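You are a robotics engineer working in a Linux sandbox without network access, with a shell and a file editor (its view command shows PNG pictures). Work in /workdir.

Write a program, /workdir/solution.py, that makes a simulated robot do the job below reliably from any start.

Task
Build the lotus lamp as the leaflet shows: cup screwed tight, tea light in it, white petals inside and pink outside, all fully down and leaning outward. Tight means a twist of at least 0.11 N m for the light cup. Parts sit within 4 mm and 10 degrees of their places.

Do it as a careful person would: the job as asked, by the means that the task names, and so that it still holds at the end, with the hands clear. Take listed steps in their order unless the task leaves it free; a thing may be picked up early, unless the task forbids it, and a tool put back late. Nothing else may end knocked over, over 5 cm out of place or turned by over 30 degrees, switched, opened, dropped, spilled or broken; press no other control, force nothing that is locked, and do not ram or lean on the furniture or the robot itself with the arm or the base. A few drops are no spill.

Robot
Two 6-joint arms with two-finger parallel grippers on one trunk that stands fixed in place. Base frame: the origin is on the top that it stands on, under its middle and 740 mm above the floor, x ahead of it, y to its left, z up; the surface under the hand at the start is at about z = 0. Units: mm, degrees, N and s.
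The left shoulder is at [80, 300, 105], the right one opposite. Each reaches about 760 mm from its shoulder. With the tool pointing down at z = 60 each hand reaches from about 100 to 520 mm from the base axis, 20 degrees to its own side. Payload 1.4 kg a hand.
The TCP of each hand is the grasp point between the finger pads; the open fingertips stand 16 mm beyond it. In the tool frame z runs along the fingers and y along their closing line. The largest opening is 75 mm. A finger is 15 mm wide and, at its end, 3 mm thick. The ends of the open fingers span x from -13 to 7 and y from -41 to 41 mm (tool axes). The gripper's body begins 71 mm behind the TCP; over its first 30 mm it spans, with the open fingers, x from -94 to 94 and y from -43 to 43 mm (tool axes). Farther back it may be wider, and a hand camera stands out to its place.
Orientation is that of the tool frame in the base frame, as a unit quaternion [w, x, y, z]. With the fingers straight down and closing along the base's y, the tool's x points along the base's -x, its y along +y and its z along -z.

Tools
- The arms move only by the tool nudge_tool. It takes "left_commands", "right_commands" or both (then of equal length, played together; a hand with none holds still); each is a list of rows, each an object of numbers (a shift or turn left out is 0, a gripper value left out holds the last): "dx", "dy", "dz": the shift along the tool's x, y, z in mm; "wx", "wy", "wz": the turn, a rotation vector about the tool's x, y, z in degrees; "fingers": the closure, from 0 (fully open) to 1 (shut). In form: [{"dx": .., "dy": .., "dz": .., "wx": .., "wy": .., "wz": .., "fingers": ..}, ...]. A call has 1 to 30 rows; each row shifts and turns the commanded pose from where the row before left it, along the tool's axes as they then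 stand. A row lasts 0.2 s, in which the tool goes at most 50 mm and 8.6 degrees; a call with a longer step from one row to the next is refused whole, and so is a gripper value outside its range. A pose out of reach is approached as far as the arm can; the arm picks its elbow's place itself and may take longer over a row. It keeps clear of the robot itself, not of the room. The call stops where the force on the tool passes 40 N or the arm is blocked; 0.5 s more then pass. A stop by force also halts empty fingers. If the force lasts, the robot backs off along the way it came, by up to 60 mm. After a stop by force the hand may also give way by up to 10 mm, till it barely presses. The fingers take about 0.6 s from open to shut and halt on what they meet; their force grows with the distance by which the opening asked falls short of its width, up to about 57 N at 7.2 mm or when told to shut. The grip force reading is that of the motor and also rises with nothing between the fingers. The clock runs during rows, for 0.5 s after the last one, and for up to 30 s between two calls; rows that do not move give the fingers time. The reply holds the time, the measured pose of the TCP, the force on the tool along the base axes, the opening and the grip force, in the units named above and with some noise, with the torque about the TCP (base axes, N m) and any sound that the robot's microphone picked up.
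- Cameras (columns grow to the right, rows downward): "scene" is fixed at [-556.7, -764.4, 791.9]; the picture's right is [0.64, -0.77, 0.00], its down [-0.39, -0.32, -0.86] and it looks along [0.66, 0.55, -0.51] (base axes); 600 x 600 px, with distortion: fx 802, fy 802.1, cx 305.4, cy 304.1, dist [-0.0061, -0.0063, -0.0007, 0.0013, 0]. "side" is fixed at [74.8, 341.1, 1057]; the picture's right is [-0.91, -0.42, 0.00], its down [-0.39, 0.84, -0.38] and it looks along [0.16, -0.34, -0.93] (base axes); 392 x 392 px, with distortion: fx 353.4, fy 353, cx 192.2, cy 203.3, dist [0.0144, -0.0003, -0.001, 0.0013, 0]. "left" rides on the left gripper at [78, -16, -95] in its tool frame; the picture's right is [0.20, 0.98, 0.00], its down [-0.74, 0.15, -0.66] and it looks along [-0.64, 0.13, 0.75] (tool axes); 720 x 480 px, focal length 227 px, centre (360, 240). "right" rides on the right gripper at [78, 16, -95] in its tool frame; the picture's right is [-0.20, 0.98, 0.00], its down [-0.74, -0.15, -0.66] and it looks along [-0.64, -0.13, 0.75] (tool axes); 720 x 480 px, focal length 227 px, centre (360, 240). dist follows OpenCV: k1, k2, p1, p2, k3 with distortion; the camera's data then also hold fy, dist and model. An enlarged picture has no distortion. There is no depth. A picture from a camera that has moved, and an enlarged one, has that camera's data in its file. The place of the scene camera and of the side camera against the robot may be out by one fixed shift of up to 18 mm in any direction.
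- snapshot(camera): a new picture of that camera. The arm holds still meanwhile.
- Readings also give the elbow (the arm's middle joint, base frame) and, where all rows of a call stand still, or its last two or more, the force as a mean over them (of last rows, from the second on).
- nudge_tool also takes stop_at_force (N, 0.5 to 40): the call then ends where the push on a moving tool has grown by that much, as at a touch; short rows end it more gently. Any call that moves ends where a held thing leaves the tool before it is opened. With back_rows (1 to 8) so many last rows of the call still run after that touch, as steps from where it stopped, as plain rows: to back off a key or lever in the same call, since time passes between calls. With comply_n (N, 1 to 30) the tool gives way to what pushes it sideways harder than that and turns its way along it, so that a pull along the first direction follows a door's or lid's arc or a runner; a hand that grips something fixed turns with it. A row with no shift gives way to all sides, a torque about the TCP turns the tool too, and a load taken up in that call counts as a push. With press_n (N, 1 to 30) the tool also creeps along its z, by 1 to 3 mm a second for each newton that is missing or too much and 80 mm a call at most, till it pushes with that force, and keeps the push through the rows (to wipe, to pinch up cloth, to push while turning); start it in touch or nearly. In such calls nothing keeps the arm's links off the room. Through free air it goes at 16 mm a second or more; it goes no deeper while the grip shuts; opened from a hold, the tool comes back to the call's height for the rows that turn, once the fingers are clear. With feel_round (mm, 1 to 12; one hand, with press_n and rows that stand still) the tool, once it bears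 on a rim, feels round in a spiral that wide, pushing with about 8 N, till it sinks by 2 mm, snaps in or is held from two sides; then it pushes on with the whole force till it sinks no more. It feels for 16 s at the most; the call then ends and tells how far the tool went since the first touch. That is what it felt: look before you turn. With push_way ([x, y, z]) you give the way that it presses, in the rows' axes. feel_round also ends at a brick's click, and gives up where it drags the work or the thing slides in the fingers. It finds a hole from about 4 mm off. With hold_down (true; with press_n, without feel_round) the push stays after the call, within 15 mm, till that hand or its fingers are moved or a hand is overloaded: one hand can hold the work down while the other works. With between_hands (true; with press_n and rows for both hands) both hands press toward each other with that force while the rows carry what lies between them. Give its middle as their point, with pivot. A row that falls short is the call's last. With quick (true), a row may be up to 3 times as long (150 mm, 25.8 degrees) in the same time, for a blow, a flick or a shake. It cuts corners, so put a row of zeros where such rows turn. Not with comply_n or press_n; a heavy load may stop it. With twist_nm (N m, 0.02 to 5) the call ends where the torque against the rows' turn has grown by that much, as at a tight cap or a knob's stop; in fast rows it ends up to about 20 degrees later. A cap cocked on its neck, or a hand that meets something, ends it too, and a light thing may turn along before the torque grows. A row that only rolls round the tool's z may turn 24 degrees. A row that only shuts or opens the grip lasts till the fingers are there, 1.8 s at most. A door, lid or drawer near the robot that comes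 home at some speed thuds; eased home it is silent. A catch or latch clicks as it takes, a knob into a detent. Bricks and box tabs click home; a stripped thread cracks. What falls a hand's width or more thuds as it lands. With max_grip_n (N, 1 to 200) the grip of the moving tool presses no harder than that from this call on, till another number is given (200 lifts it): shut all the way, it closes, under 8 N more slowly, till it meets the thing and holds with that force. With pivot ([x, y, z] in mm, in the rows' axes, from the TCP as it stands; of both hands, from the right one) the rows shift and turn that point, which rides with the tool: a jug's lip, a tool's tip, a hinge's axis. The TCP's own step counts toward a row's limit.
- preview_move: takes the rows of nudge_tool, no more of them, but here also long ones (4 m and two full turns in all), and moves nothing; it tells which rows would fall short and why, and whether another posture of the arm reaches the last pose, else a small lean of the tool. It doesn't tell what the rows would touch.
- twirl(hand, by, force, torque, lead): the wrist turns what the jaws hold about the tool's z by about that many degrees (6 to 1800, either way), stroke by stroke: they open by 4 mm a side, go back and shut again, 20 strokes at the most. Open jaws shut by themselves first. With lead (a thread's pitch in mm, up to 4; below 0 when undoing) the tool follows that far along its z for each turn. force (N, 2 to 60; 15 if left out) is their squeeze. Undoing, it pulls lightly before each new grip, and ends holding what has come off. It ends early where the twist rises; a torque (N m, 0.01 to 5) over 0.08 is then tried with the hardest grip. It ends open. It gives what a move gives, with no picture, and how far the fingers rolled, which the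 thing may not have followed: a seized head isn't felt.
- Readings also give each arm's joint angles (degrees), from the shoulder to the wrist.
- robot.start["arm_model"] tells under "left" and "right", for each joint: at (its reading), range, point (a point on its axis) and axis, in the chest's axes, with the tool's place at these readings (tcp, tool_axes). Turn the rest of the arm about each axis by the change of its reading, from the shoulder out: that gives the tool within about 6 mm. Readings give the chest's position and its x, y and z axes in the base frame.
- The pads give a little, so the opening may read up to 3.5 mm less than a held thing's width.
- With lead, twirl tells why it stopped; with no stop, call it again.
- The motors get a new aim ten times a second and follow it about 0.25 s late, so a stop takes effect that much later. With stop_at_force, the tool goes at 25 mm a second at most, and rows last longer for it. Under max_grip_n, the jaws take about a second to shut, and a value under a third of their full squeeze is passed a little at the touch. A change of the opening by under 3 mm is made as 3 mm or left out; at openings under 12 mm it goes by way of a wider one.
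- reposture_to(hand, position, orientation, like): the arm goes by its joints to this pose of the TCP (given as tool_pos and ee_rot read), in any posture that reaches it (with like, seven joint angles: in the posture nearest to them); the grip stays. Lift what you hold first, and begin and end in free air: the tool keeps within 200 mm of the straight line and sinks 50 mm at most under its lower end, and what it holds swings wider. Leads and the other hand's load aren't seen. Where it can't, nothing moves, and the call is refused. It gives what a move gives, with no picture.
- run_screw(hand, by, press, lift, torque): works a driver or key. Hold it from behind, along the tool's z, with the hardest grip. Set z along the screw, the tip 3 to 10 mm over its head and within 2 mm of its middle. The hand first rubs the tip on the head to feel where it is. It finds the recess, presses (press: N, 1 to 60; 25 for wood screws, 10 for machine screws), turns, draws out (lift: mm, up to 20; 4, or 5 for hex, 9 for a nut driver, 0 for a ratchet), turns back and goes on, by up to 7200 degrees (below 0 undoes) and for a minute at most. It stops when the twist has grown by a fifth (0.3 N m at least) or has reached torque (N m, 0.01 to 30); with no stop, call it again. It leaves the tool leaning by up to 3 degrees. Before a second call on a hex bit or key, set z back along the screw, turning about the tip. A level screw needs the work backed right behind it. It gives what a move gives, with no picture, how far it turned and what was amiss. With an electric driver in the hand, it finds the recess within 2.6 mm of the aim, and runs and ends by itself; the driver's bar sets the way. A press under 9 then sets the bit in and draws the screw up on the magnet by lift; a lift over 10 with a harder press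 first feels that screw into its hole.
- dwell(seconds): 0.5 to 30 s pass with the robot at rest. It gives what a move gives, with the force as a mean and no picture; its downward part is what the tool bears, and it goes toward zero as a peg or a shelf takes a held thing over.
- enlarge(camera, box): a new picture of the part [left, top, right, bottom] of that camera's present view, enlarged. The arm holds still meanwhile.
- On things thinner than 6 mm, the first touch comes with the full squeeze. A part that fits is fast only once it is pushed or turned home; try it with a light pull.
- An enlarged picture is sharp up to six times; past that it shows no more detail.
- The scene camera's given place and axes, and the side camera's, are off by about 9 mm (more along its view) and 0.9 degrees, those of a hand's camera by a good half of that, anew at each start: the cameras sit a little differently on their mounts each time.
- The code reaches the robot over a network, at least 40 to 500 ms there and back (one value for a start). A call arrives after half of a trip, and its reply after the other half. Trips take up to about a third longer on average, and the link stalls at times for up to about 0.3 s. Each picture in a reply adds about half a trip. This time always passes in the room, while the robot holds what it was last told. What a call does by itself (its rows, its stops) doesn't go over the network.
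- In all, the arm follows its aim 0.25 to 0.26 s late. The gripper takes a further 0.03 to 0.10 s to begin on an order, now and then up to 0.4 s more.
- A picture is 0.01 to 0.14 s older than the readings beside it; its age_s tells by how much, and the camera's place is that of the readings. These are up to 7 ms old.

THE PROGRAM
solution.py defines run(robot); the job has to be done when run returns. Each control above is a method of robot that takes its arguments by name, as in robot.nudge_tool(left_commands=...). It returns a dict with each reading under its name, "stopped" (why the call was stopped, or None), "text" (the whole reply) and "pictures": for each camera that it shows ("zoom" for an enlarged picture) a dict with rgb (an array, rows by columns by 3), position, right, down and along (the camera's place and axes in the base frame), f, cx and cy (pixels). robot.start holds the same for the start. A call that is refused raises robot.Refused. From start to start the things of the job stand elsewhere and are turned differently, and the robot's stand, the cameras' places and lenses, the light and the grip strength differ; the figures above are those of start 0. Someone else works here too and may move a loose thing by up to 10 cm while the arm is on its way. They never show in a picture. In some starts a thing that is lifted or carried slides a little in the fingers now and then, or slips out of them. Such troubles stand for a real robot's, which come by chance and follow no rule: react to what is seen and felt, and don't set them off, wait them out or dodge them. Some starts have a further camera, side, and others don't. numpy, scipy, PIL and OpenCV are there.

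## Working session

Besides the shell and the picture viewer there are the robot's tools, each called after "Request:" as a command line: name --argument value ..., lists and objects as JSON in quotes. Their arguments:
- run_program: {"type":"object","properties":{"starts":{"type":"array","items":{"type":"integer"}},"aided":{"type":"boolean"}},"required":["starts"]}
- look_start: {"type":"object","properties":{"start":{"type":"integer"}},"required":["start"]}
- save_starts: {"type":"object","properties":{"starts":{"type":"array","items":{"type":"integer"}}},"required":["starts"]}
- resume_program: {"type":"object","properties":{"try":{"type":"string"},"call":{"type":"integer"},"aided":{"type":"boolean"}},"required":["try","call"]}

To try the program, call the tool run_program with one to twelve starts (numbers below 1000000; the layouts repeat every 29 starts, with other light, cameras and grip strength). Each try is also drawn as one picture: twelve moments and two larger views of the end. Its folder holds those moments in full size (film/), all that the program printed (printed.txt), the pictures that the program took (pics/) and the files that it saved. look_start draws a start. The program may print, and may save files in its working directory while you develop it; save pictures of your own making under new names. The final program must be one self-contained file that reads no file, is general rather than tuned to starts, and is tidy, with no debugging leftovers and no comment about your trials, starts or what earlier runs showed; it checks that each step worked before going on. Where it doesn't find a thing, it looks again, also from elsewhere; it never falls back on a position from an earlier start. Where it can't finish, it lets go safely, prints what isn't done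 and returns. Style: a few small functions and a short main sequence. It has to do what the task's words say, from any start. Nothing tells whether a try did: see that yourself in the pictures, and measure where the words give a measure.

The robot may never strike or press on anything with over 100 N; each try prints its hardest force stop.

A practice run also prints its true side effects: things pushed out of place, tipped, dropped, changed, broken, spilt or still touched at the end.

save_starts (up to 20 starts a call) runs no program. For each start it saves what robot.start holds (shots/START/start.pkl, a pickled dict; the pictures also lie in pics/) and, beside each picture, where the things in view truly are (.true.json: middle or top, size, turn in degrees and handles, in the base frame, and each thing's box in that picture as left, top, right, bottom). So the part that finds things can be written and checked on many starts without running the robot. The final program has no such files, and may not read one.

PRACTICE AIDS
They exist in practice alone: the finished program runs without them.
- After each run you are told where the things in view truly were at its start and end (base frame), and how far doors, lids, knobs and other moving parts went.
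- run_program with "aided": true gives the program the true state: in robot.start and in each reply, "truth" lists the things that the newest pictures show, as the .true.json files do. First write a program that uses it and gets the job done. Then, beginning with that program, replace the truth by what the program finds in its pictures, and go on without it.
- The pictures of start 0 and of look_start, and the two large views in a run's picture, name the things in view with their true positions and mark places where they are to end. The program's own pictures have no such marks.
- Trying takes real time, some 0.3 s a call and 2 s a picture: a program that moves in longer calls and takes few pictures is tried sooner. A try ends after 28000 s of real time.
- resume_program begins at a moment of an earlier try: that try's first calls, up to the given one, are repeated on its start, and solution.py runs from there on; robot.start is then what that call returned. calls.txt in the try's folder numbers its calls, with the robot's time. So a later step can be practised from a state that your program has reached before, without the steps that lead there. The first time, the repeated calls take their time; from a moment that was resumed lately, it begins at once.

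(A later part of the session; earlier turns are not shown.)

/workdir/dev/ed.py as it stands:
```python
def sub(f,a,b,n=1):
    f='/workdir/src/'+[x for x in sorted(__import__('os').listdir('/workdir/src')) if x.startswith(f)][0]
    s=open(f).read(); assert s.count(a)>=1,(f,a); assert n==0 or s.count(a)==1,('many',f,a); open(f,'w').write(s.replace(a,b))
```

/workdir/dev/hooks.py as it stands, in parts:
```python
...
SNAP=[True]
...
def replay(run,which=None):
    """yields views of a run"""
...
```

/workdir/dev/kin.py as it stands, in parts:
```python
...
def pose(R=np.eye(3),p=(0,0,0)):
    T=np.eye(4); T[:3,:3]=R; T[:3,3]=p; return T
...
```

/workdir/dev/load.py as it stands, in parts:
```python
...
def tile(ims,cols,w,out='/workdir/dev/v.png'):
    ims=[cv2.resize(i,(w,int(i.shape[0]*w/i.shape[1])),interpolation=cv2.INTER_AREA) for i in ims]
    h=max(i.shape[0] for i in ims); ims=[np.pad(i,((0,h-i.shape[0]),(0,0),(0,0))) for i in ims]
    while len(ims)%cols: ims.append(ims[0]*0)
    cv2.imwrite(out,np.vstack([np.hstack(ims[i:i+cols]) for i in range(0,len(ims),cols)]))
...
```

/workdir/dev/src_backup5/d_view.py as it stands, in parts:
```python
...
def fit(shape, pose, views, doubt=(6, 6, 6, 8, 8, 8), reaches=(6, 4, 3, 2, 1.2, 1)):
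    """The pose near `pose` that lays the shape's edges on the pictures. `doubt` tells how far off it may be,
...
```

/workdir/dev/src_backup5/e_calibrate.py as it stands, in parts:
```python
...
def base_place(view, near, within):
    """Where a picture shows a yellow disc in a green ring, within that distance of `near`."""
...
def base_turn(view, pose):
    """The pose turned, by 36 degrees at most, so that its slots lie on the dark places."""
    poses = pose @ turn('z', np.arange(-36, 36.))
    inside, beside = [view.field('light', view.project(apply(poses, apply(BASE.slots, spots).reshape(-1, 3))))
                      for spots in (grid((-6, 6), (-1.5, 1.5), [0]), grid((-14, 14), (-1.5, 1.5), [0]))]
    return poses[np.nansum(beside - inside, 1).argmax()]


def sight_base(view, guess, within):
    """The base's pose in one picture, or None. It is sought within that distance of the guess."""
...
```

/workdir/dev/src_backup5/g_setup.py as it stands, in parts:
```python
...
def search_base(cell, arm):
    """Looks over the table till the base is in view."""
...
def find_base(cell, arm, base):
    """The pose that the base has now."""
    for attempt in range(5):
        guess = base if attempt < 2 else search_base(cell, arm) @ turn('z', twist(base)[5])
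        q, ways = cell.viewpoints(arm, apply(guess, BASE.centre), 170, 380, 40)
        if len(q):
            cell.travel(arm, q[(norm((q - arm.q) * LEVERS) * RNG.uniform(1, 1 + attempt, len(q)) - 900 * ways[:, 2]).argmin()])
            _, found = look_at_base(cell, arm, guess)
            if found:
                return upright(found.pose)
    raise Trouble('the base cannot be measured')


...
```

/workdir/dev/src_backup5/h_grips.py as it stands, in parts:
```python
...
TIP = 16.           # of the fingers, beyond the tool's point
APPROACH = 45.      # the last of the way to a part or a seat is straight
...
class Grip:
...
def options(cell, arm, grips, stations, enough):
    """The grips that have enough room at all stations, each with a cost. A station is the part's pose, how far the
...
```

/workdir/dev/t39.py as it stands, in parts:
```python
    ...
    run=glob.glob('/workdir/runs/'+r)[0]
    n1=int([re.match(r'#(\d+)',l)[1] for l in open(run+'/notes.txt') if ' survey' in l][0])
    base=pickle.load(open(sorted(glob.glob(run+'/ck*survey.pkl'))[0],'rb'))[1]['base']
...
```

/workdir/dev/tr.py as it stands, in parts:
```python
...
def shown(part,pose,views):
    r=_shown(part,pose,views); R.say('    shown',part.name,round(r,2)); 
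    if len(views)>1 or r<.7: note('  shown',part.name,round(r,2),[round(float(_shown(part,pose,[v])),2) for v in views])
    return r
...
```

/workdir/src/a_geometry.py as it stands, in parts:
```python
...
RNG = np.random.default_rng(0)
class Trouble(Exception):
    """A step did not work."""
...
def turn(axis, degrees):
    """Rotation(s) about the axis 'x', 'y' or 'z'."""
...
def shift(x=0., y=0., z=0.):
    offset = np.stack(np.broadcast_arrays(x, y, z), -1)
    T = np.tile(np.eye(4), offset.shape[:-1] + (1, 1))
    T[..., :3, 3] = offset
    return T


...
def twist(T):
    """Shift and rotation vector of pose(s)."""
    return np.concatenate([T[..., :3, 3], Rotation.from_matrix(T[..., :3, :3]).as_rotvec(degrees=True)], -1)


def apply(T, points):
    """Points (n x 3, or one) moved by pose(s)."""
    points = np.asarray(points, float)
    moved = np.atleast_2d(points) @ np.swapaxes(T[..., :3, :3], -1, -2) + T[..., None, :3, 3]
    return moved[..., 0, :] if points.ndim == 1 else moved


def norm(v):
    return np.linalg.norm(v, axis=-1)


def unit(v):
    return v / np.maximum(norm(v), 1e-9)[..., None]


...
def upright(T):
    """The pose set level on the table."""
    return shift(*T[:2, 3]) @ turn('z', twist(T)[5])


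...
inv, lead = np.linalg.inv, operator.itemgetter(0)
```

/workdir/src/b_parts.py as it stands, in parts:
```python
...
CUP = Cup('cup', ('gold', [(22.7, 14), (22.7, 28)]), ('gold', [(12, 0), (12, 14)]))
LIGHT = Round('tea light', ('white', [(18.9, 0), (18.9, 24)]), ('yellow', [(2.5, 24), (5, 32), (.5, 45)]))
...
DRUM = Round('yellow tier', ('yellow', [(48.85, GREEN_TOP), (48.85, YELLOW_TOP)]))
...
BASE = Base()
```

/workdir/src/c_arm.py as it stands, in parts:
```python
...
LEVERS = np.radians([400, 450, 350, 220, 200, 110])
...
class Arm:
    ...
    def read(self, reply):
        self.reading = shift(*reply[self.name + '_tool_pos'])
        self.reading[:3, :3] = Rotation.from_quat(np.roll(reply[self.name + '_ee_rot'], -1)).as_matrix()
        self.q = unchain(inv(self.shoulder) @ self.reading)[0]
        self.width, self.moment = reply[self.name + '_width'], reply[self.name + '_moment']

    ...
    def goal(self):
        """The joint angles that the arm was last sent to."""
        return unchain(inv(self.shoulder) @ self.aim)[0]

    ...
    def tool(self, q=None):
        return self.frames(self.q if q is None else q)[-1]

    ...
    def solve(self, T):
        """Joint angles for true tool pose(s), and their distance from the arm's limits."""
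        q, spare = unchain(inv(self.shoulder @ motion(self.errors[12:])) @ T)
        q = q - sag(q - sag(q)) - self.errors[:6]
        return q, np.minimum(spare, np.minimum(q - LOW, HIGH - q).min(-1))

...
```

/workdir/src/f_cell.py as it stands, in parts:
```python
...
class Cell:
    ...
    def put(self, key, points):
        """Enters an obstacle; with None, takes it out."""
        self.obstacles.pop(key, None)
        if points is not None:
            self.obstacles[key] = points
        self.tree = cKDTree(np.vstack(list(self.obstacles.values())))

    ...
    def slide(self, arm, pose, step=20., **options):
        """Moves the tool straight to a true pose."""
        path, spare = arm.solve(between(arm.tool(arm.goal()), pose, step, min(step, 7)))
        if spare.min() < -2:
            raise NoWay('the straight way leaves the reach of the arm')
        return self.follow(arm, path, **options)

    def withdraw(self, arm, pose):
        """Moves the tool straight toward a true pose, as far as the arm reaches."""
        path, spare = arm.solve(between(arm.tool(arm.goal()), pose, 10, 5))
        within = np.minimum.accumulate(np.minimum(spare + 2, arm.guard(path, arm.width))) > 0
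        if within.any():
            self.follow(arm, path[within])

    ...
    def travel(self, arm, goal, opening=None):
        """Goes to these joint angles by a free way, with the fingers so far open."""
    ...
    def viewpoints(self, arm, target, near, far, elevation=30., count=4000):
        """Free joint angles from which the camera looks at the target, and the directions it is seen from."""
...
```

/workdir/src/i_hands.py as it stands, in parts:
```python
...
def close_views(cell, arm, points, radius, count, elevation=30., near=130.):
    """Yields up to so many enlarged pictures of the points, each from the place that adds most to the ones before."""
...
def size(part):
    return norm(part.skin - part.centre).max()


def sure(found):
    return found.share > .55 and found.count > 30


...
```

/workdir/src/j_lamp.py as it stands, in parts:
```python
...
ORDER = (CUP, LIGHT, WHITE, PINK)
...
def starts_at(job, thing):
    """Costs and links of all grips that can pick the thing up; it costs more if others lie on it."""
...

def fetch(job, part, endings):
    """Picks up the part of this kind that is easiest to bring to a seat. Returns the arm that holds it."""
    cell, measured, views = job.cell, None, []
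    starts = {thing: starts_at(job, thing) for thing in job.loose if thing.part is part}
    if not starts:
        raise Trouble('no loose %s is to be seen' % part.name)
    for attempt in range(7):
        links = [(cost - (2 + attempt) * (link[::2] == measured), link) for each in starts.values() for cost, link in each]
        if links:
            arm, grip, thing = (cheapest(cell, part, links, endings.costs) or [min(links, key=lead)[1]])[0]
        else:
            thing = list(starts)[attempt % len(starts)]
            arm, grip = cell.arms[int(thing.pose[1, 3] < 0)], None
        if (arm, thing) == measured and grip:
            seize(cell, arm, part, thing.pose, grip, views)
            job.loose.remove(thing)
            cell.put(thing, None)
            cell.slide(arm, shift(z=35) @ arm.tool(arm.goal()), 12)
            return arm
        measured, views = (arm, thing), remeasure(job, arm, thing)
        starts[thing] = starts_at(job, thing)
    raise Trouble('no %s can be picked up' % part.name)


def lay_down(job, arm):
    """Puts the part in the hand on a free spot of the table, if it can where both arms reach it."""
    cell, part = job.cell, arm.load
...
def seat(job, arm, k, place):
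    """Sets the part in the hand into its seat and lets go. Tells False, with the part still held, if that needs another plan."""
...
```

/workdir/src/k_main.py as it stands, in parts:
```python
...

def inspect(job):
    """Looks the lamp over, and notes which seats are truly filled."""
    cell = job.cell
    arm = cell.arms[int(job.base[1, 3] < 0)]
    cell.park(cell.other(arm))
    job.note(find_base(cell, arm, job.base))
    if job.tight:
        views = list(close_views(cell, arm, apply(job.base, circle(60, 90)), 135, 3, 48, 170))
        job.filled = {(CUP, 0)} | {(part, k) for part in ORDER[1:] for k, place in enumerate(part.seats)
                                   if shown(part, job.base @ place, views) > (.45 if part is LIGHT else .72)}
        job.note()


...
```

View /workdir/runs/049_start138/film.png

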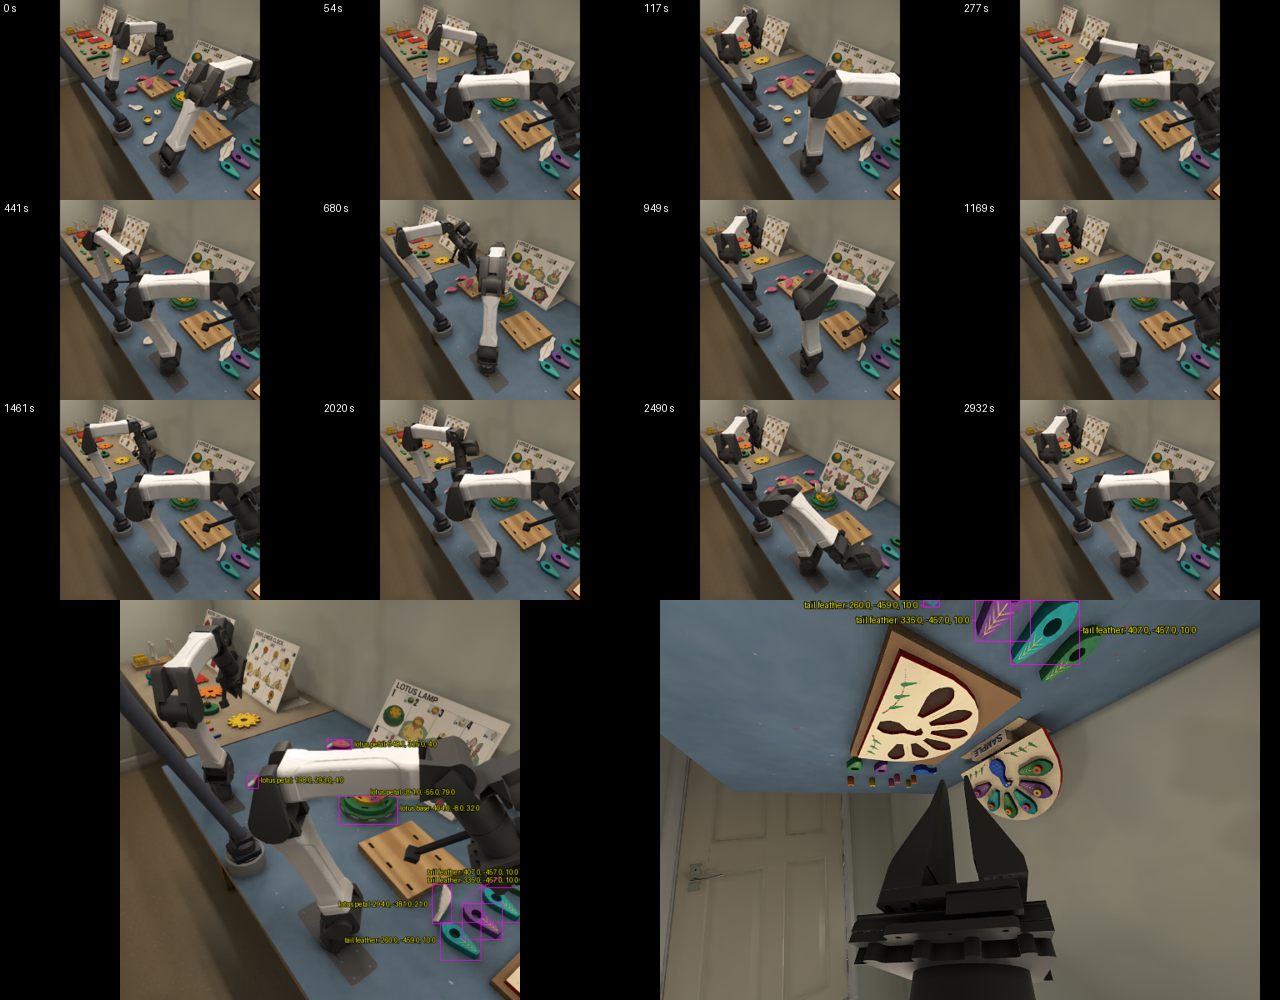

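```bash
cd /workdir; cat runs/049_start142/printed.txt; cat runs/049_start147/printed.txt; head -5 runs/049_start142/calls.txt; wc -l runs/049_start142/calls.txt; grep -n -E "snapshot" runs/049_start142/calls.txt | awk -F: '{print $1}' | tr '\n' ' '; echo; ls runs/049_start142/pics | tail -5; cat dev/hooks.py
```

```text
Trouble: a white petal is not in its seat
Trouble: the base cannot be measured
Trouble: the white petal is not where it was
Trouble: a white petal is not in its seat
The lamp is built.
Trouble: a pink petal is not in its seat
The lamp is built.
1 2.3 s nudge_tool
2 4.5 s nudge_tool
3 4.7 s snapshot
4 6.3 s nudge_tool
5 6.4 s enlarge
994 runs/049_start142/calls.txt
3 43 45 47 49 51 53 55 59 61 63 65 67 69 71 792 794 796 798 800 805 810 812 814 830 832 834 836 838 840 842 846 848 850 852 854 857 859 887 889 891 893 895 897 899 903 905 907 909 911 913 915 923 928 951 953 955 957 959 961 964 968 970 972 974 976 978 980 
994_zoom.png
996_zoom.json
996_zoom.png
998_zoom.json
998_zoom.png
# development hooks: log of calls, overlays
import load,re
from load import *
class Log:
    def __init__(s,robot): s.r=robot; s.start=robot.start; s.Refused=robot.Refused; s.truth=robot.start.get('truth'); s.f=open('log.txt','w'); s.n=0; s.t=0; s.looks=0; s.rgb=None; s.known={}
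    def say(s,*a): print(*a,file=s.f,flush=True)
    def __getattr__(s,k):
        def call(**a):
            r=getattr(s.r,k)(**a); s.n+=1; s.last=r; s.t=r.get('time',s.t)
            if r.get('truth'): s.truth=r['truth']
            if k in('snapshot','enlarge'): s.pic=list(r['pictures'].values())[0]; s.rgb=s.pic['rgb']
            else:
                h='left' if 'left_commands' in a or a.get('hand')=='left' else 'right'
                s.say(f"#{s.n} t={r['time']} {k} {h} n={len(a.get(h+'_commands',()))}",{x:y for x,y in a.items() if 'commands' not in x} or '',r[h+'_tool_pos'],'F',r[h+'_contact_force'],'M',r[h+'_moment'],'w',r[h+'_width'],r[h+'_finger_force'],'STOP '+str(r['stopped']) if r['stopped'] else '')
                extra=[l for l in r['text'].split('\n') if not re.match(r'(left|right)_[a-z_ ]*:|time:|chest',l) and 'joints allow' not in l]
                if extra: s.say('    |',' | '.join(extra)[:600])
            return r
        return call
_look=Cell.look
def look(cell,arm,*a,**k):
    v=_look(cell,arm,*a,**k); v.n=cell.robot.n; v.R=cell.robot
    cell.robot.looks+=1
    with open('views.pkl','ab') as f: pickle.dump(dict(n=v.n,k=cell.robot.looks,arm=arm.name,pic={x:y for x,y in cell.robot.pic.items() if x!='rgb'},truth=cell.robot.truth,
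        arms=[{x:getattr(b,x) for x in('reading','q','width','errors','table_tone','hold')} for b in cell.arms]),f)
    return v
Cell.look=look
_follow=Cell.follow
def follow(cell,arm,path,**k):
    r=_follow(cell,arm,path,**k); T=arm.shoulder@chain(np.array(path[-1]))[-1]
    cell.robot.say('    lag',arm.reading[:3,3]-T[:3,3],twist(arm.reading@inv(T))[3:],'q',arm.q.round(0)); return r
Cell.follow=follow
def snap(view,items,name=''):
    cv2.imwrite(f'o{view.n:03d}{name}.jpg',overlay(view,view.rgb,items))

_fit=load.fit
SNAP=[True]
def fit(shape,pose,views,*a,**k):
    f=_fit(shape,pose,views,*a,**k)
    R=getattr(views[-1],'R',None)
    if R is not None and shape is not DRUM:
        R.say('    fit',getattr(shape,'name','base'),[v.n for v in views],'moved',twist(inv(pose@shift(*shape.centre))@f.pose@shift(*shape.centre)),'share %.2f n %d'%(f.share,f.count),'shifts',norm(f.shifts).round(1))
        if SNAP[0] and shape is not BASE:
            for v,d in zip(views,f.shifts): snap(v,[(shape,shift(*d)@f.pose)])
    return f
load.fit=fit
def replay(run,which=None):
    """yields views of a run"""
    import glob
    files=[f for f in sorted(glob.glob(run+'/pics/*.png'),key=lambda f:int(f.split('/')[-1].split('_')[0])) if '/000_' not in f]
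    st=pickle.load(open('/workdir/shots/0/start.pkl','rb')); f=open(run+'/views.pkl','rb')
    while True:
        try: d=pickle.load(f)
        except EOFError: return
        if which is not None and d['n'] not in which: continue
        class R:
            start=st; n=d['n']
            def snapshot(s,camera): return dict(pictures={camera:s.pic})
        r=R(); r.pic=dict(d['pic'],rgb=cv2.imread(files[d['k']-1])[...,::-1].copy()); c=Cell(r)
        for a,x in zip(c.arms,d['arms']): a.__dict__.update(x)
        v=_look(c,c.arms[d['arm']=='right']); v.rgb=r.pic['rgb']; v.n=d['n']; v.truth=d['truth']; v.cell=c
        yield v
```

```bash
cd /workdir; sed -n '770,830p' runs/049_start142/calls.txt | awk '{printf "%s:%s ", $1,$4}'; echo; ls runs/049_start142/pics/*.png | sed 's/.*\///' | sort -n | awk '{printf "%s ", $1}' | tr ' ' '\n' | awk -F_ '$1>760 && $1<840' | tr '\n' ' '; sed -n 1,40p dev/load.py
```

```text
770:nudge_tool 771:nudge_tool 772:nudge_tool 773:enlarge 774:enlarge 775:nudge_tool 776:nudge_tool 777:enlarge 778:nudge_tool 779:enlarge 780:nudge_tool 781:enlarge 782:nudge_tool 783:enlarge 784:nudge_tool 785:nudge_tool 786:enlarge 787:enlarge 788:nudge_tool 789:enlarge 790:enlarge 791:nudge_tool 792:snapshot 793:nudge_tool 794:snapshot 795:nudge_tool 796:snapshot 797:nudge_tool 798:snapshot 799:nudge_tool 800:snapshot 801:nudge_tool 802:enlarge 803:enlarge 804:nudge_tool 805:snapshot 806:nudge_tool 807:enlarge 808:enlarge 809:nudge_tool 810:snapshot 811:nudge_tool 812:snapshot 813:nudge_tool 814:snapshot 815:nudge_tool 816:enlarge 817:enlarge 818:nudge_tool 819:nudge_tool 820:enlarge 821:nudge_tool 822:enlarge 823:nudge_tool 824:enlarge 825:nudge_tool 826:enlarge 827:nudge_tool 828:nudge_tool 829:nudge_tool 830:snapshot 
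766_zoom.png 767_zoom.png 770_zoom.png 772_zoom.png 775_zoom.png 783_zoom.png 785_zoom.png 789_zoom.png 800_zoom.png 802_zoom.png 805_zoom.png 816_zoom.png 819_zoom.png 822_zoom.png 832_zoom.png 833_zoom.png 837_zoom.png 839_zoom.png import glob as _g, os as _o
for _f in sorted(_g.glob('/workdir/src/*.py')): exec(compile(open(_f).read(),_f,'exec'))
np.set_printoptions(suppress=True,linewidth=200,precision=2)
import pickle,sys,time
PAL=np.array([(0,0,0),(160,80,30),(160,80,255),(255,255,255),(120,120,120),(0,255,255),(0,160,0),(40,90,140),(0,0,160)],np.uint8)
def overlay(view,rgb,items=(),labels=False):
    im=(PAL[view.labels] if labels else rgb[...,::-1]).copy()
    if not labels: im[view.labels==HIDDEN]=im[view.labels==HIDDEN]//2+np.array([0,0,50],np.uint8)
    for shape,pose in items:
        for c,P,n in shape.edges(view,pose):
            if not len(P): continue
            miss,ok,vis=view.match(c,P,n,1.)
            for p,m,o in zip(view.project(P),miss,ok):
                if abs(p).max()<3000: cv2.circle(im,tuple((p*16).astype(int)),20,(0,255,0) if o and abs(m)<.6 else (0,0,255),-1,cv2.LINE_AA,4)
    return im
def tile(ims,cols,w,out='/workdir/dev/v.png'):
    ims=[cv2.resize(i,(w,int(i.shape[0]*w/i.shape[1])),interpolation=cv2.INTER_AREA) for i in ims]
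    h=max(i.shape[0] for i in ims); ims=[np.pad(i,((0,h-i.shape[0]),(0,0),(0,0))) for i in ims]
    while len(ims)%cols: ims.append(ims[0]*0)
    cv2.imwrite(out,np.vstack([np.hstack(ims[i:i+cols]) for i in range(0,len(ims),cols)]))
def truepose(t):
    n=t['name']
    if n=='lotus base': return BASE,shift(*t['centre'][:2])@turn('z',t['yaw']-18)
    if n=='light cup': return CUP,shift(*t['centre'])@shift(z=-14)
    if n=='battery tea light': return LIGHT,shift(*t['centre'])@shift(z=-22.5)
    if n!='lotus petal': return None,None
    k=PINK if t['size'][0]>50 else WHITE; V=np.vstack([c for _,c in k.solids]); c=(V.max(0)+V.min(0))/2
    return k,shift(*t['centre'])@turn('z',t['yaw'])@turn('x',(1 if t['tilt']>85 else -1)*t['tilt'])@shift(*-c)
```

```bash
cd /workdir; cat > dev/pc.py <<'E'
# pictures of calls of an unlogged run: pc.py RUN cols call call ...
from load import *
import glob
run='/workdir/runs/'+sys.argv[1]
calls=[int(l.split()[0]) for l in open(run+'/calls.txt') if l.split()[3] in('snapshot','enlarge')]
files=[f for f in sorted(glob.glob(run+'/pics/*.png'),key=lambda f:int(f.split('/')[-1].split('_')[0])) if '/000_' not in f]
print(len(calls),len(files)); ims=[]
for c in map(int,sys.argv[3:]):
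    f=files[calls.index(c)]; im=cv2.imread(f); cv2.putText(im,str(c),(5,40),0,1.3,(0,255,255),3); ims.append(im); print(c,f)
tile(ims,int(sys.argv[2]),1600//int(sys.argv[2]))
E
cd dev; python3 pc.py 049_start142 3 777 779 781 783 786 787 789 802 807
```

```text
295 295
777 /workdir/runs/049_start142/pics/837_zoom.png
779 /workdir/runs/049_start142/pics/839_zoom.png
781 /workdir/runs/049_start142/pics/841_zoom.png
783 /workdir/runs/049_start142/pics/843_zoom.png
786 /workdir/runs/049_start142/pics/846_zoom.png
787 /workdir/runs/049_start142/pics/847_zoom.png
789 /workdir/runs/049_start142/pics/849_zoom.png
802 /workdir/runs/049_start142/pics/862_zoom.png
807 /workdir/runs/049_start142/pics/867_zoom.png
```

View /workdir/dev/v.png

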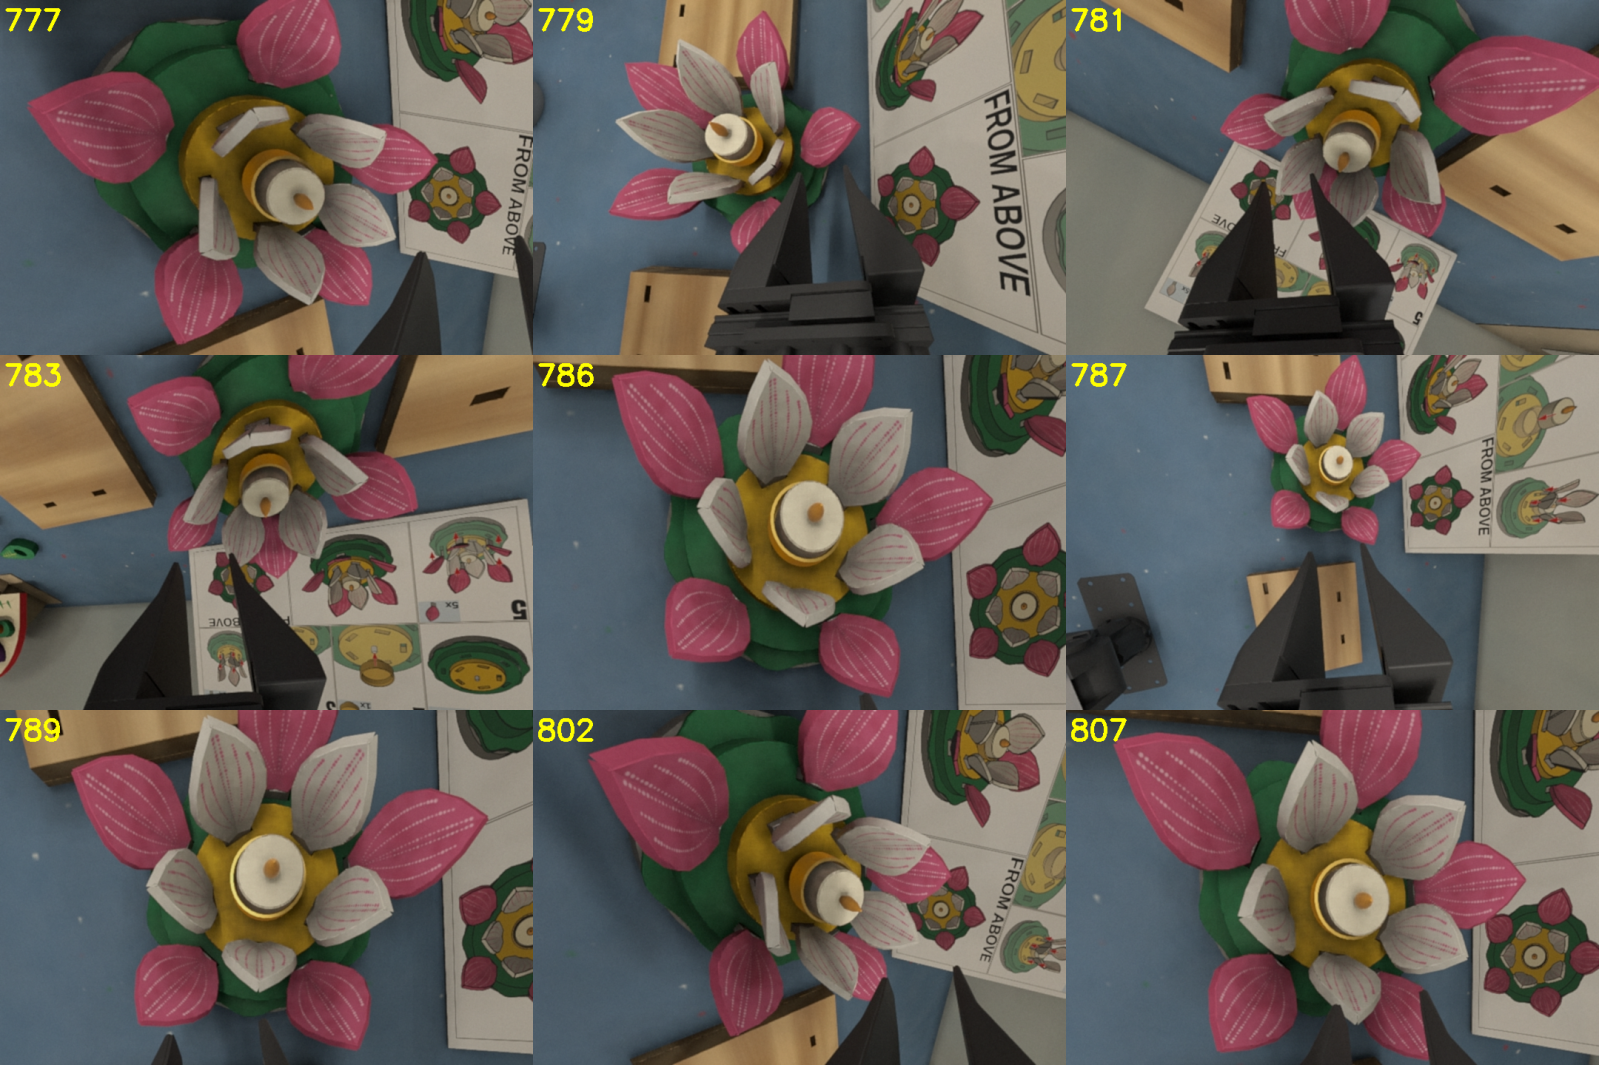

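```bash
cd /workdir; cat src/e_calibrate.py; cat dev/ed.py; cat dev/t17.py | head -60; ls runs | grep 047
```

```text
# ---------------------------------------------------------------- finding the base, calibrating the arms

def base_place(view, near, within):
    """Where a picture shows a yellow disc in a green ring, within that distance of `near`."""
    steps = np.arange(-within - 76, within + 77, 3.)
    radius = np.hypot(*np.meshgrid(*[np.arange(-75, 76, 3.)] * 2))
    disc, ring = [(zone / zone.sum()).astype(np.float32) for zone in ((radius > 26) & (radius < 47), (radius > 52) & (radius < 72))]
    top, tier = [view.colours(grid(near[0] + steps, near[1] + steps, [z])).reshape(len(steps), -1) for z in (YELLOW_TOP, GREEN_TOP)]
    score = sum(cv2.matchTemplate(image.astype(np.float32), kernel, cv2.TM_CCORR) for image, kernel in (
        (1. * (top == YELLOW) - (top == GREEN) - np.isin(top, (TABLE, WOOD)), disc),
        (1. * (tier == GREEN) - .5 * (tier == YELLOW) - np.isin(tier, (TABLE, WOOD)), ring)))
    i, j = np.unravel_index(score.argmax(), score.shape)
    return shift(near[0] + steps[i + 25], near[1] + steps[j + 25]) if score.max() > .35 else None


def base_turn(view, pose):
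    """The pose turned, by 36 degrees at most, so that its slots lie on the dark places."""
    poses = pose @ turn('z', np.arange(-36, 36.))
    inside, beside = [view.field('light', view.project(apply(poses, apply(BASE.slots, spots).reshape(-1, 3))))
                      for spots in (grid((-6, 6), (-1.5, 1.5), [0]), grid((-14, 14), (-1.5, 1.5), [0]))]
    return poses[np.nansum(beside - inside, 1).argmax()]


def sight_base(view, guess, within):
    """The base's pose in one picture, or None. It is sought within that distance of the guess."""
    def sure(found):
        return found.share > .72 and found.count > 50

    found = fit(BASE, guess, [view], (3, 3, 3, 1, 1, 2), (3, 2, 1.2, 1, 1))
    place = None if sure(found) and within < 20 else base_place(view, guess[:2, 3], within)
    if place is not None:
        pose = fit(DRUM, place @ turn('z', twist(guess)[5]), [view], (15, 15, 15, 3, 3, 1), (10, 7, 4, 2)).pose
        for reaches in ((4, 3), (4, 3, 2, 1.2, 1, 1)):
            found = fit(BASE, base_turn(view, pose), [view], (15, 15, 15, 5, 5, 15), reaches)
            pose = found.pose
    return found if sure(found) else None


@dataclass
class Sighting:
    """The base as one arm's camera saw it."""
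    arm: Arm
    q: np.ndarray
    seen: np.ndarray
    weight: np.ndarray

    @classmethod
    def of(cls, view, found):
        spread = 4 * found.spread + np.diag([.3, .3, .3, .08, .08, .08]) ** 2
        return cls(view.arm, view.q, view.inverse @ found.pose @ shift(*BASE.centre), inv(np.linalg.cholesky(spread)))


def adjust(arms, sightings, moved_at=None):
    """The arms' errors and the base's last pose that explain the sightings best, and the misfit of each.
    If `moved_at` is given, the base was moved just before that sighting."""
    count = len(Arm.DOUBT)
    q, seen, weights = [np.array([getattr(s, key) for s in sightings]) for key in ('q', 'seen', 'weight')]
    later = np.arange(len(sightings)) >= (moved_at or 0)

    def tops(x):
        poses = np.zeros((len(sightings), 4, 4))
        for arm, errors in zip(arms, x[:-6].reshape(2, count)):
            own = np.array([s.arm is arm for s in sightings])
            poses[own] = arm.camera(q[own], errors) @ seen[own]
        return poses

    def misfits(x):
        poses, (east, north, yaw) = tops(x), np.where(later[:, None], x[-3:], x[-6:-3]).T
        turned = twist(poses @ turn('z', -yaw))
        turned[:, 5] = (turned[:, 5] + 36) % 72 - 36
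        off = (weights @ (turned - np.c_[east, north, np.full(len(q), YELLOW_TOP), np.zeros((len(q), 3))])[..., None])[..., 0]
        return np.r_[off.ravel(), x[:-6] / np.tile(Arm.DOUBT, 2)]

    x = np.r_[arms[0].errors, arms[1].errors, np.zeros(6)]
    x[-6:] = twist(tops(x)[[0, -1]])[:, [0, 1, 5]].ravel()
    result = least_squares(misfits, x, x_scale='jac', ftol=1e-4)
    errors, (east, north, yaw) = result.x[:-6].reshape(2, count), result.x[-3:]
    return result.cost, errors, shift(east, north) @ turn('z', yaw), norm(result.fun[:6 * len(q)].reshape(-1, 6))
def sub(f,a,b,n=1):
    f='/workdir/src/'+[x for x in sorted(__import__('os').listdir('/workdir/src')) if x.startswith(f)][0]
    s=open(f).read(); assert s.count(a)>=1,(f,a); assert n==0 or s.count(a)==1,('many',f,a); open(f,'w').write(s.replace(a,b))
# offline: planner and routes on all layouts, vision stubbed
import sys; sys.path.insert(0,'/workdir/dev')
from aid import *
from fake import Fake
import load as M,collections,resource
def world(s):
    L=layout(s); I=np.eye(4)
    base=[truepose(t)[1] for t in L if t['name']=='lotus base'][0]
    things=[Thing(*truepose(t)) for t in L if t['name'] in('lotus petal','light cup','battery tea light')]
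    foot=500 if s%29==10 else 545
    Y=base[1,3]+np.arange(-215,216,7.)
    rest=[boxpts(t,I) for t in L if t['name'] in('petal rack','tail feather','plaque jig','empty peacock plaque')]
    rest+=[np.c_[np.full(len(Y),foot+LEAN*z),Y,np.full(len(Y),z)] for z in range(0,280,7)]
    return base,things,np.vstack(rest)
class V: slack=1; pose=np.eye(4)
Cell.look=lambda *a,**k:V()
Cell.follow=hooks_follow=sys.modules['hooks']._follow
M.best_fit=lambda part,g,views,*a,**k:Fit(g[0][0],1,100,np.zeros((6,6)),None)
M.fit=lambda part,pose,*a,**k:Fit(pose,1,100,None,None)
M.shown=lambda *a:1
M.anchor=lambda *a:None
M.plain_behind0=M.plain_behind
_shut=Cell.shut
W=[44]
def shut(cell,arm,f): arm.pinching=True; cell.rows(arm,[{'fingers':1-(W[0]-1)/75}])
Cell.shut=shut
LOG=[]
_seize=M.seize
def seize(cell,arm,part,pose,grip,views):
    W[0]=grip.width; q=arm.solve(pose@grip.pose)[0]
    LOG.append(f"{arm.name[0].upper()}{grip.name[0]}"); return _seize(cell,arm,part,pose,grip,views)
M.seize=seize
_seat=M.seat
def seat(job,arm,k,place):
    c=M.placings(job.cell,arm,job.base@place,[held(arm)],-3); LOG.append(f'>{k}:{list(c.values())[0]:.0f}'); return _seat(job,arm,k,place)
M.seat=seat
for s in map(int,sys.argv[1:]):
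    base,things,rest=world(s); R=Fake(s); job=Job(R); cell=job.cell; t0=time.time()
    for a in cell.arms: cell.park(a)
    job.note(base); cell.middle=base[1,3]; cell.floor,cell.wall=0.,750.; cell.put('rest',rest); job.loose=things
    for t in things: cell.put(t,t.skin())
    out=[]
    try:
        for part in ORDER:
            while job.empty(part):
                LOG.clear(); M.fit_part(job,part); out.append(''.join(LOG))
            if part is CUP:
                a,st=longest_stroke(job); out.append(f'[{a.name[0]}{5*len(st)-5}]')
    except Trouble as e:
        import traceback
        out+=[''.join(LOG),'!! '+str(e),str([f.name for f in traceback.extract_tb(e.__traceback__)])]
        E=Endings(job,part); G=[g for g in grips_of(part) if g.name!='tab']
        for a in cell.arms: out.append(a.name+str({k:len(placings(cell,a,base@p,G,.5)) for k,p in E.seats}))
        out+=[str((apply(t.pose,part.centre).round().tolist(),collections.Counter(l[0].name[0]+l[1].name[0] for c,l in starts_at(job,t)))) for t in job.loose if t.part is part]
        pickle.dump((base,job.loose,job.filled,[a.__dict__ for a in cell.arms]),open(f'/workdir/dev/ck/fail{s}.pkl','wb'))
    print(s,base[:2,3],*out,f'cpu {time.time()-t0:.0f} sim {R.t:.0f} calls {R.n} rss {resource.getrusage(0).ru_maxrss//1024}',flush=True)
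047_start124
047_start125
047_start126
047_start127
047_start128
047_start129
047_start130
047_start131
047_start132
047_start133
047_start134
047_start135
```

```bash
cd /workdir/dev; cat > t48.py <<'E'
# the final inspection of logged runs: base sightings by elevation
from aid import *
import load as M
SNAP[0]=False
for run in sorted(glob.glob('/workdir/runs/047_*')):
    notes=open(run+'/notes.txt').read().split('\n')
    n=[int(l.split()[0][1:]) for l in notes if l.endswith(' inspect') or ' inspect ' in l+' '][-1]
    d,j,_=pickle.load(open(sorted(glob.glob(run+'/ck*'))[-1],'rb'))
    views=list(replay(run,range(n,n+40))); base=j['base']; out=[]
    for v in views:
        f=M.fit(BASE,base,[v],(3,3,3,1,1,2),(3,2,1.2,1,1)); g=sight_base(v,base,45)
        w=v.pose[:3,3]-apply(base,BASE.centre)
        out.append('z%.2f d%.0f %.2f/%d %s'%(unit(w)[2],norm(w),f.share,f.count,'-' if not g else '[%.1f %.1f %.1f]'%tuple(twist(inv(base)@upright(g.pose))[[0,1,5]])))
    print(run[-3:],' | '.join(out),flush=True)
E
python3 t48.py
```

```text
124 z0.57 d253 0.63/43 - | z0.98 d266 1.00/52 [1.8 0.7 -0.3] | z0.85 d245 0.75/56 [-1.7 -3.2 0.4] | z0.81 d255 0.61/60 - | z0.94 d248 0.90/46 -
125 z0.59 d218 0.43/40 - | z0.99 d217 0.94/68 [-0.5 1.3 0.6] | z0.89 d223 0.97/58 [-0.2 -0.7 0.3] | z0.84 d217 0.71/57 - | z0.93 d204 0.93/50 -
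126 z0.62 d237 0.61/41 - | z0.97 d248 0.96/55 [1.8 0.4 0.2] | z0.89 d241 0.90/55 [1.2 -0.1 0.2] | z0.82 d214 0.92/60 [-0.5 -0.0 -0.2] | z0.92 d230 0.96/47 -
127 z0.77 d194 0.64/48 - | z0.99 d329 0.97/58 [0.8 -1.8 -0.4] | z0.83 d286 0.57/71 - | z0.91 d223 0.87/60 [0.6 -0.2 -0.0] | z0.84 d211 0.78/58 [-0.1 -2.2 -0.1]
128 z0.67 d331 0.55/56 - | z0.97 d208 0.95/54 - | z0.97 d208 0.92/36 - | z0.97 d223 0.96/47 - | z0.97 d223 1.00/33 - | z0.90 d321 0.78/38 - | z0.99 d281 1.00/62 [-0.0 -1.2 -0.4] | z0.91 d229 0.81/44 - | z0.83 d266 0.80/59 [-1.2 -1.4 -0.3] | z0.83 d205 0.77/59 [0.3 -0.1 0.5]
129 z0.87 d227 0.75/21 - | z0.99 d324 1.00/40 - | z0.99 d324 1.00/23 - | z0.99 d318 1.00/53 [1.4 0.5 0.1] | z0.87 d248 0.85/69 [1.2 1.4 0.1] | z0.81 d307 0.61/66 - | z0.88 d286 0.83/57 [0.0 -1.6 0.2]
130 z0.88 d177 0.91/31 - | z0.96 d283 1.00/43 - | z0.96 d283 0.97/39 - | z0.94 d329 0.88/52 [-0.3 2.7 -0.1] | z0.86 d266 0.76/61 [-0.9 1.2 -0.5] | z0.91 d257 0.91/63 [0.7 0.3 -0.3] | z0.91 d207 0.92/44 -
131 z0.73 d285 0.68/47 - | z0.99 d234 0.98/62 [0.7 1.0 -0.1] | z0.89 d238 0.97/62 [-0.6 -0.2 -0.1] | z0.84 d281 0.78/77 [-1.1 -1.1 -0.1] | z0.84 d273 0.81/65 [-0.6 -0.3 0.2]
132 z0.77 d203 0.76/56 [0.3 0.5 0.2] | z0.95 d226 0.94/48 - | z0.95 d226 1.00/43 - | z0.87 d282 0.86/66 [0.9 -1.5 -0.3] | z0.83 d230 0.82/58 [0.7 -2.2 -0.1] | z0.85 d219 0.82/65 [0.3 -1.8 -0.3] | z0.84 d203 0.72/59 -
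133 z0.64 d277 0.52/54 - | z0.98 d206 0.98/59 [0.3 0.3 0.3] | z0.86 d203 0.78/52 [-1.9 1.1 0.4] | z0.81 d263 0.76/59 [0.4 -0.2 -0.1] | z0.90 d233 0.90/62 [0.2 0.0 -0.3]
134 z0.99 d134 0.65/28 - | z0.89 d190 0.86/61 [0.7 -0.0 -0.0] | z0.90 d221 0.83/55 [0.9 -0.9 -0.3] | z0.86 d233 0.79/60 [0.7 -0.4 0.1] | z0.82 d213 0.71/75 [-0.4 -1.0 0.1]
135 z0.52 d273 0.52/37 - | z0.98 d301 0.98/50 - | z0.98 d301 0.96/24 - | z0.99 d287 0.96/48 - | z0.99 d287 0.95/20 - | z0.91 d307 0.73/48 - | z0.96 d278 0.97/37 - | z0.96 d278 1.00/23 - | z0.98 d307 0.96/24 - | z0.88 d314 0.81/61 [-2.1 0.0 -0.1] | z0.81 d282 0.58/59 - | z0.81 d275 0.62/74 - | z0.84 d238 0.78/60 [-0.7 0.8 0.4]
```

```bash
cd /workdir/dev; cp -r ../src src_backup6; cat > /tmp/e.py <<'E'
from ed import sub
sub('e','''    def sure(found):
        return found.share > .72 and found.count > 50

    found = fit(BASE, guess, [view], (3, 3, 3, 1, 1, 2), (3, 2, 1.2, 1, 1))
    place = None if sure(found) and within < 20 else base_place(view, guess[:2, 3], within)
    if place is not None:
        pose = fit(DRUM, place @ turn('z', twist(guess)[5]), [view], (15, 15, 15, 3, 3, 1), (10, 7, 4, 2)).pose
        for reaches in ((4, 3), (4, 3, 2, 1.2, 1, 1)):
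            found = fit(BASE, base_turn(view, pose), [view], (15, 15, 15, 5, 5, 15), reaches)
            pose = found.pose
    return found if sure(found) else None
''','''    fits = [fit(BASE, guess, [view], (3, 3, 3, 1, 1, 2), (3, 2, 1.2, 1, 1))]
    place = base_place(view, guess[:2, 3], within)
    if place is not None:
        pose = fit(DRUM, place @ turn('z', twist(guess)[5]), [view], (15, 15, 15, 3, 3, 1), (10, 7, 4, 2)).pose
        pose = fit(BASE, base_turn(view, pose), [view], (15, 15, 15, 5, 5, 15), (4, 3)).pose
        fits.insert(0, fit(BASE, base_turn(view, pose), [view], (15, 15, 15, 5, 5, 15), (4, 3, 2, 1.2, 1, 1)))
    return next((found for found in fits if found.share > .72 and found.count * found.share ** 2 > 32), None)
''')
sub('g_setup','''    for attempt in range(5):
        guess = base if attempt < 2 else search_base(cell, arm) @ turn('z', twist(base)[5])
        q, ways = cell.viewpoints(arm, apply(guess, BASE.centre), 170, 380, 40)
        if len(q):
            cell.travel(arm, q[(norm((q - arm.q) * LEVERS) * RNG.uniform(1, 1 + attempt, len(q)) - 900 * ways[:, 2]).argmin()])
''','''    for attempt, steepness in enumerate((1, .9, 1, .85, .95)):
        guess = base if attempt < 2 else search_base(cell, arm) @ turn('z', twist(base)[5])
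        q, ways = cell.viewpoints(arm, apply(guess, BASE.centre), 170, 380, 40)
        if len(q):
            efforts = norm((q - arm.q) * LEVERS) * RNG.uniform(1, 1 + attempt, len(q))
            cell.travel(arm, q[(efforts + 900 * (1 + attempt) * abs(ways[:, 2] - steepness)).argmin()])
''')
sub('k','''def inspect(job):''','''def seated(job, arm, part, k, views):
    """Whether the part shows in that seat. In doubt it gets pictures of its own, and it counts if it was seen there before."""
    pose, plain = job.base @ part.seats[k], .72 if isinstance(part, Petal) else .45
    if .25 < shown(part, pose, views) < plain:
        views = views + list(close_views(job.cell, arm, apply(pose, part.balls), size(part) + 10, 2, 40))
    return shown(part, pose, views) > (.45 if (part, k) in job.filled else plain)


def inspect(job):''')
sub('k','''        job.filled = {(CUP, 0)} | {(part, k) for part in ORDER[1:] for k, place in enumerate(part.seats)
                                   if shown(part, job.base @ place, views) > (.45 if part is LIGHT else .72)}
''','''        job.filled = {(CUP, 0)} | {(part, k) for part in ORDER[1:] for k in range(len(part.seats)) if seated(job, arm, part, k, views)}
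''')
sub('j','''def fetch(job, part, endings):''','''def shove(job, arm, thing):
    """Pushes a thing that no grip can take with the shut fingers: toward free room, and over if it stands on edge."""
    cell, middle, skin = job.cell, apply(thing.pose, thing.part.centre), thing.skin()
    heading, spin, lean, roll = RNG.uniform(0, (360, 360, 35, 360), (1500, 4)).T
    ahead = turn('z', heading)[:, :3, 0]
    behind = ((middle - skin) @ ahead.T).max(0) + 12
    tools = shift(*middle[:2], max(middle[2] - 6, 4)) @ turn('z', spin) @ turn('x', 180 + lean) @ turn('z', roll) @ shift(z=-TIP)
    starts = [Grip('push', pose, 0., 0., cost) for pose, cost in zip(shift(*-ahead.T * behind) @ tools, behind / 8)]
    ends = [Grip('push', pose, 0., 0., 0.) for pose in shift(*ahead.T * 15) @ tools]
    costs = options(cell, arm, starts, [(shift(z=up), 0, 0) for up in (0, 20, APPROACH)], 0)
    cell.put(thing, None)
    costs.update(options(cell, arm, ends, [(shift(z=up), 0, 0) for up in (0, 20, APPROACH)], 0))
    rooms = cell.tree.query(apply(thing.pose, thing.part.balls) + 35 * ahead[:, None])[0].clip(0, 30).mean(1)
    cell.put(thing, skin)
    pushes = [(costs[start] + costs[end] - room / 2, start.pose, end.pose)
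              for start, end, room in zip(starts, ends, rooms) if start in costs and end in costs]
    if pushes:
        _, start, end = min(pushes, key=lead)
        cell.travel(arm, arm.solve(shift(z=APPROACH) @ start)[0], 0)
        if not cell.slide(arm, start, 6, stop_at_force=20):
            cell.slide(arm, end, 5, stop_at_force=20)
        cell.withdraw(arm, shift(z=APPROACH) @ arm.tool(arm.goal()))


def fetch(job, part, endings):''')
sub('j','''        starts[thing] = starts_at(job, thing)
    raise Trouble('no %s can be picked up' % part.name)
''','''        starts[thing] = starts_at(job, thing)
        if not any(starts.values()) and attempt >= len(starts):
            shove(job, arm, thing)
            break
    raise Trouble('no %s can be picked up as it lies' % part.name)
''')
E
PYTHONPATH=. python3 /tmp/e.py; python3 t48.py 2>&1 | cut -c1-260 | head -12; cat fake.py | head -50
```

```text
124 z0.57 d253 0.63/43 - | z0.98 d266 1.00/52 [1.8 0.7 -0.3] | z0.85 d245 0.75/56 - | z0.81 d255 0.61/60 - | z0.94 d248 0.90/46 [2.7 1.1 -0.6]
125 z0.59 d218 0.43/40 - | z0.99 d217 0.94/68 [-0.5 1.3 0.6] | z0.89 d223 0.97/58 [-0.2 -0.7 0.3] | z0.84 d217 0.71/57 - | z0.93 d204 0.93/50 [-0.1 0.4 -0.0]
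126 z0.62 d237 0.61/41 - | z0.97 d248 0.96/55 [1.8 0.4 0.2] | z0.89 d241 0.90/55 [1.2 -0.1 0.2] | z0.82 d214 0.92/60 [-0.5 -0.0 -0.2] | z0.92 d230 0.96/47 [-0.5 0.3 0.1]
127 z0.77 d194 0.64/48 - | z0.99 d329 0.97/58 [0.8 -1.8 -0.4] | z0.83 d286 0.57/71 - | z0.91 d223 0.87/60 [0.6 -0.2 -0.0] | z0.84 d211 0.78/58 [-0.1 -2.2 -0.1]
128 z0.67 d331 0.55/56 - | z0.97 d208 0.95/54 [-2.7 -1.7 0.9] | z0.97 d208 0.92/36 - | z0.97 d223 0.96/47 [1.5 0.6 0.1] | z0.97 d223 1.00/33 [0.0 0.1 0.4] | z0.90 d321 0.78/38 - | z0.99 d281 1.00/62 [-0.0 -1.2 -0.4] | z0.91 d229 0.81/44 - | z0.83 d266 0.80/59 
129 z0.87 d227 0.75/21 - | z0.99 d324 1.00/40 [1.9 -0.1 0.2] | z0.99 d324 1.00/23 - | z0.99 d318 1.00/53 [1.4 0.5 0.1] | z0.87 d248 0.85/69 [1.2 1.4 0.1] | z0.81 d307 0.61/66 - | z0.88 d286 0.83/57 [0.0 -1.6 0.2]
130 z0.88 d177 0.91/31 - | z0.96 d283 1.00/43 [-1.2 0.7 -0.6] | z0.96 d283 0.97/39 [1.3 4.5 0.8] | z0.94 d329 0.88/52 [-0.3 2.7 -0.1] | z0.86 d266 0.76/61 [-0.9 1.2 -0.5] | z0.91 d257 0.91/63 [0.7 0.3 -0.3] | z0.91 d207 0.92/44 [-1.8 0.1 -0.8]
131 z0.73 d285 0.68/47 - | z0.99 d234 0.98/62 [0.7 1.0 -0.1] | z0.89 d238 0.97/62 [-0.6 -0.2 -0.1] | z0.84 d281 0.78/77 [-1.1 -1.1 -0.1] | z0.84 d273 0.81/65 [-0.6 -0.3 0.2]
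132 z0.77 d203 0.76/56 [0.3 0.5 0.2] | z0.95 d226 0.94/48 [-0.9 -1.2 -0.8] | z0.95 d226 1.00/43 [-1.0 -0.9 -0.7] | z0.87 d282 0.86/66 [0.9 -1.5 -0.3] | z0.83 d230 0.82/58 [0.7 -2.2 -0.1] | z0.85 d219 0.82/65 [0.3 -1.8 -0.3] | z0.84 d203 0.72/59 -
133 z0.64 d277 0.52/54 - | z0.98 d206 0.98/59 [0.3 0.3 0.3] | z0.86 d203 0.78/52 - | z0.81 d263 0.76/59 [0.4 -0.2 -0.1] | z0.90 d233 0.90/62 [0.2 0.0 -0.3]
134 z0.99 d134 0.65/28 - | z0.89 d190 0.86/61 [0.7 -0.0 -0.0] | z0.90 d221 0.83/55 [0.9 -0.9 -0.3] | z0.86 d233 0.79/60 [0.7 -0.4 0.1] | z0.82 d213 0.71/75 [-0.4 -1.0 0.1]
135 z0.52 d273 0.52/37 - | z0.98 d301 0.98/50 [1.2 -2.0 -0.1] | z0.98 d301 0.96/24 - | z0.99 d287 0.96/48 [1.3 -1.1 -0.2] | z0.99 d287 0.95/20 - | z0.91 d307 0.73/48 - | z0.96 d278 0.97/37 [-0.3 -0.1 -0.2] | z0.96 d278 1.00/23 - | z0.98 d307 0.96/24 - | z0.88 
from load import *
class Fake:
    """kinematics only"""
    Refused=ValueError
    def __init__(s,n):
        s.start=pickle.load(open(f'/workdir/shots/{n}/start.pkl','rb')); s.T={}; s.w={}; s.t=0; s.n=0
        for h in('left','right'): s.T[h]=Arm(h,s.start).reading; s.w[h]=75.
    def reply(s):
        r=dict(stopped=None,time=s.t,text='')
        for h,T in s.T.items():
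            r[h+'_tool_pos']=T[:3,3].copy(); r[h+'_ee_rot']=np.roll(Rotation.from_matrix(T[:3,:3]).as_quat(),1); r[h+'_width']=s.w[h]; r[h+'_contact_force']=[0,0,0]; r[h+'_moment']=[0,0,1]
        return r
    def nudge_tool(s,**a):
        s.n+=1
        for h in s.T:
            rows=a.get(h+'_commands',()); assert len(rows)<=30
            for r in rows:
                x=np.array([r.get(k,0.) for k in('dx','dy','dz','wx','wy','wz')]); assert norm(x[:3])<=50 and norm(x[3:])<=8.6,x
                s.T[h]=s.T[h]@motion(x); s.t+=.2
                if 'fingers' in r: s.w[h]=75*(1-r['fingers'])
        s.t+=.5
        return s.reply()
    def say(s,*a): pass
    known={}
```

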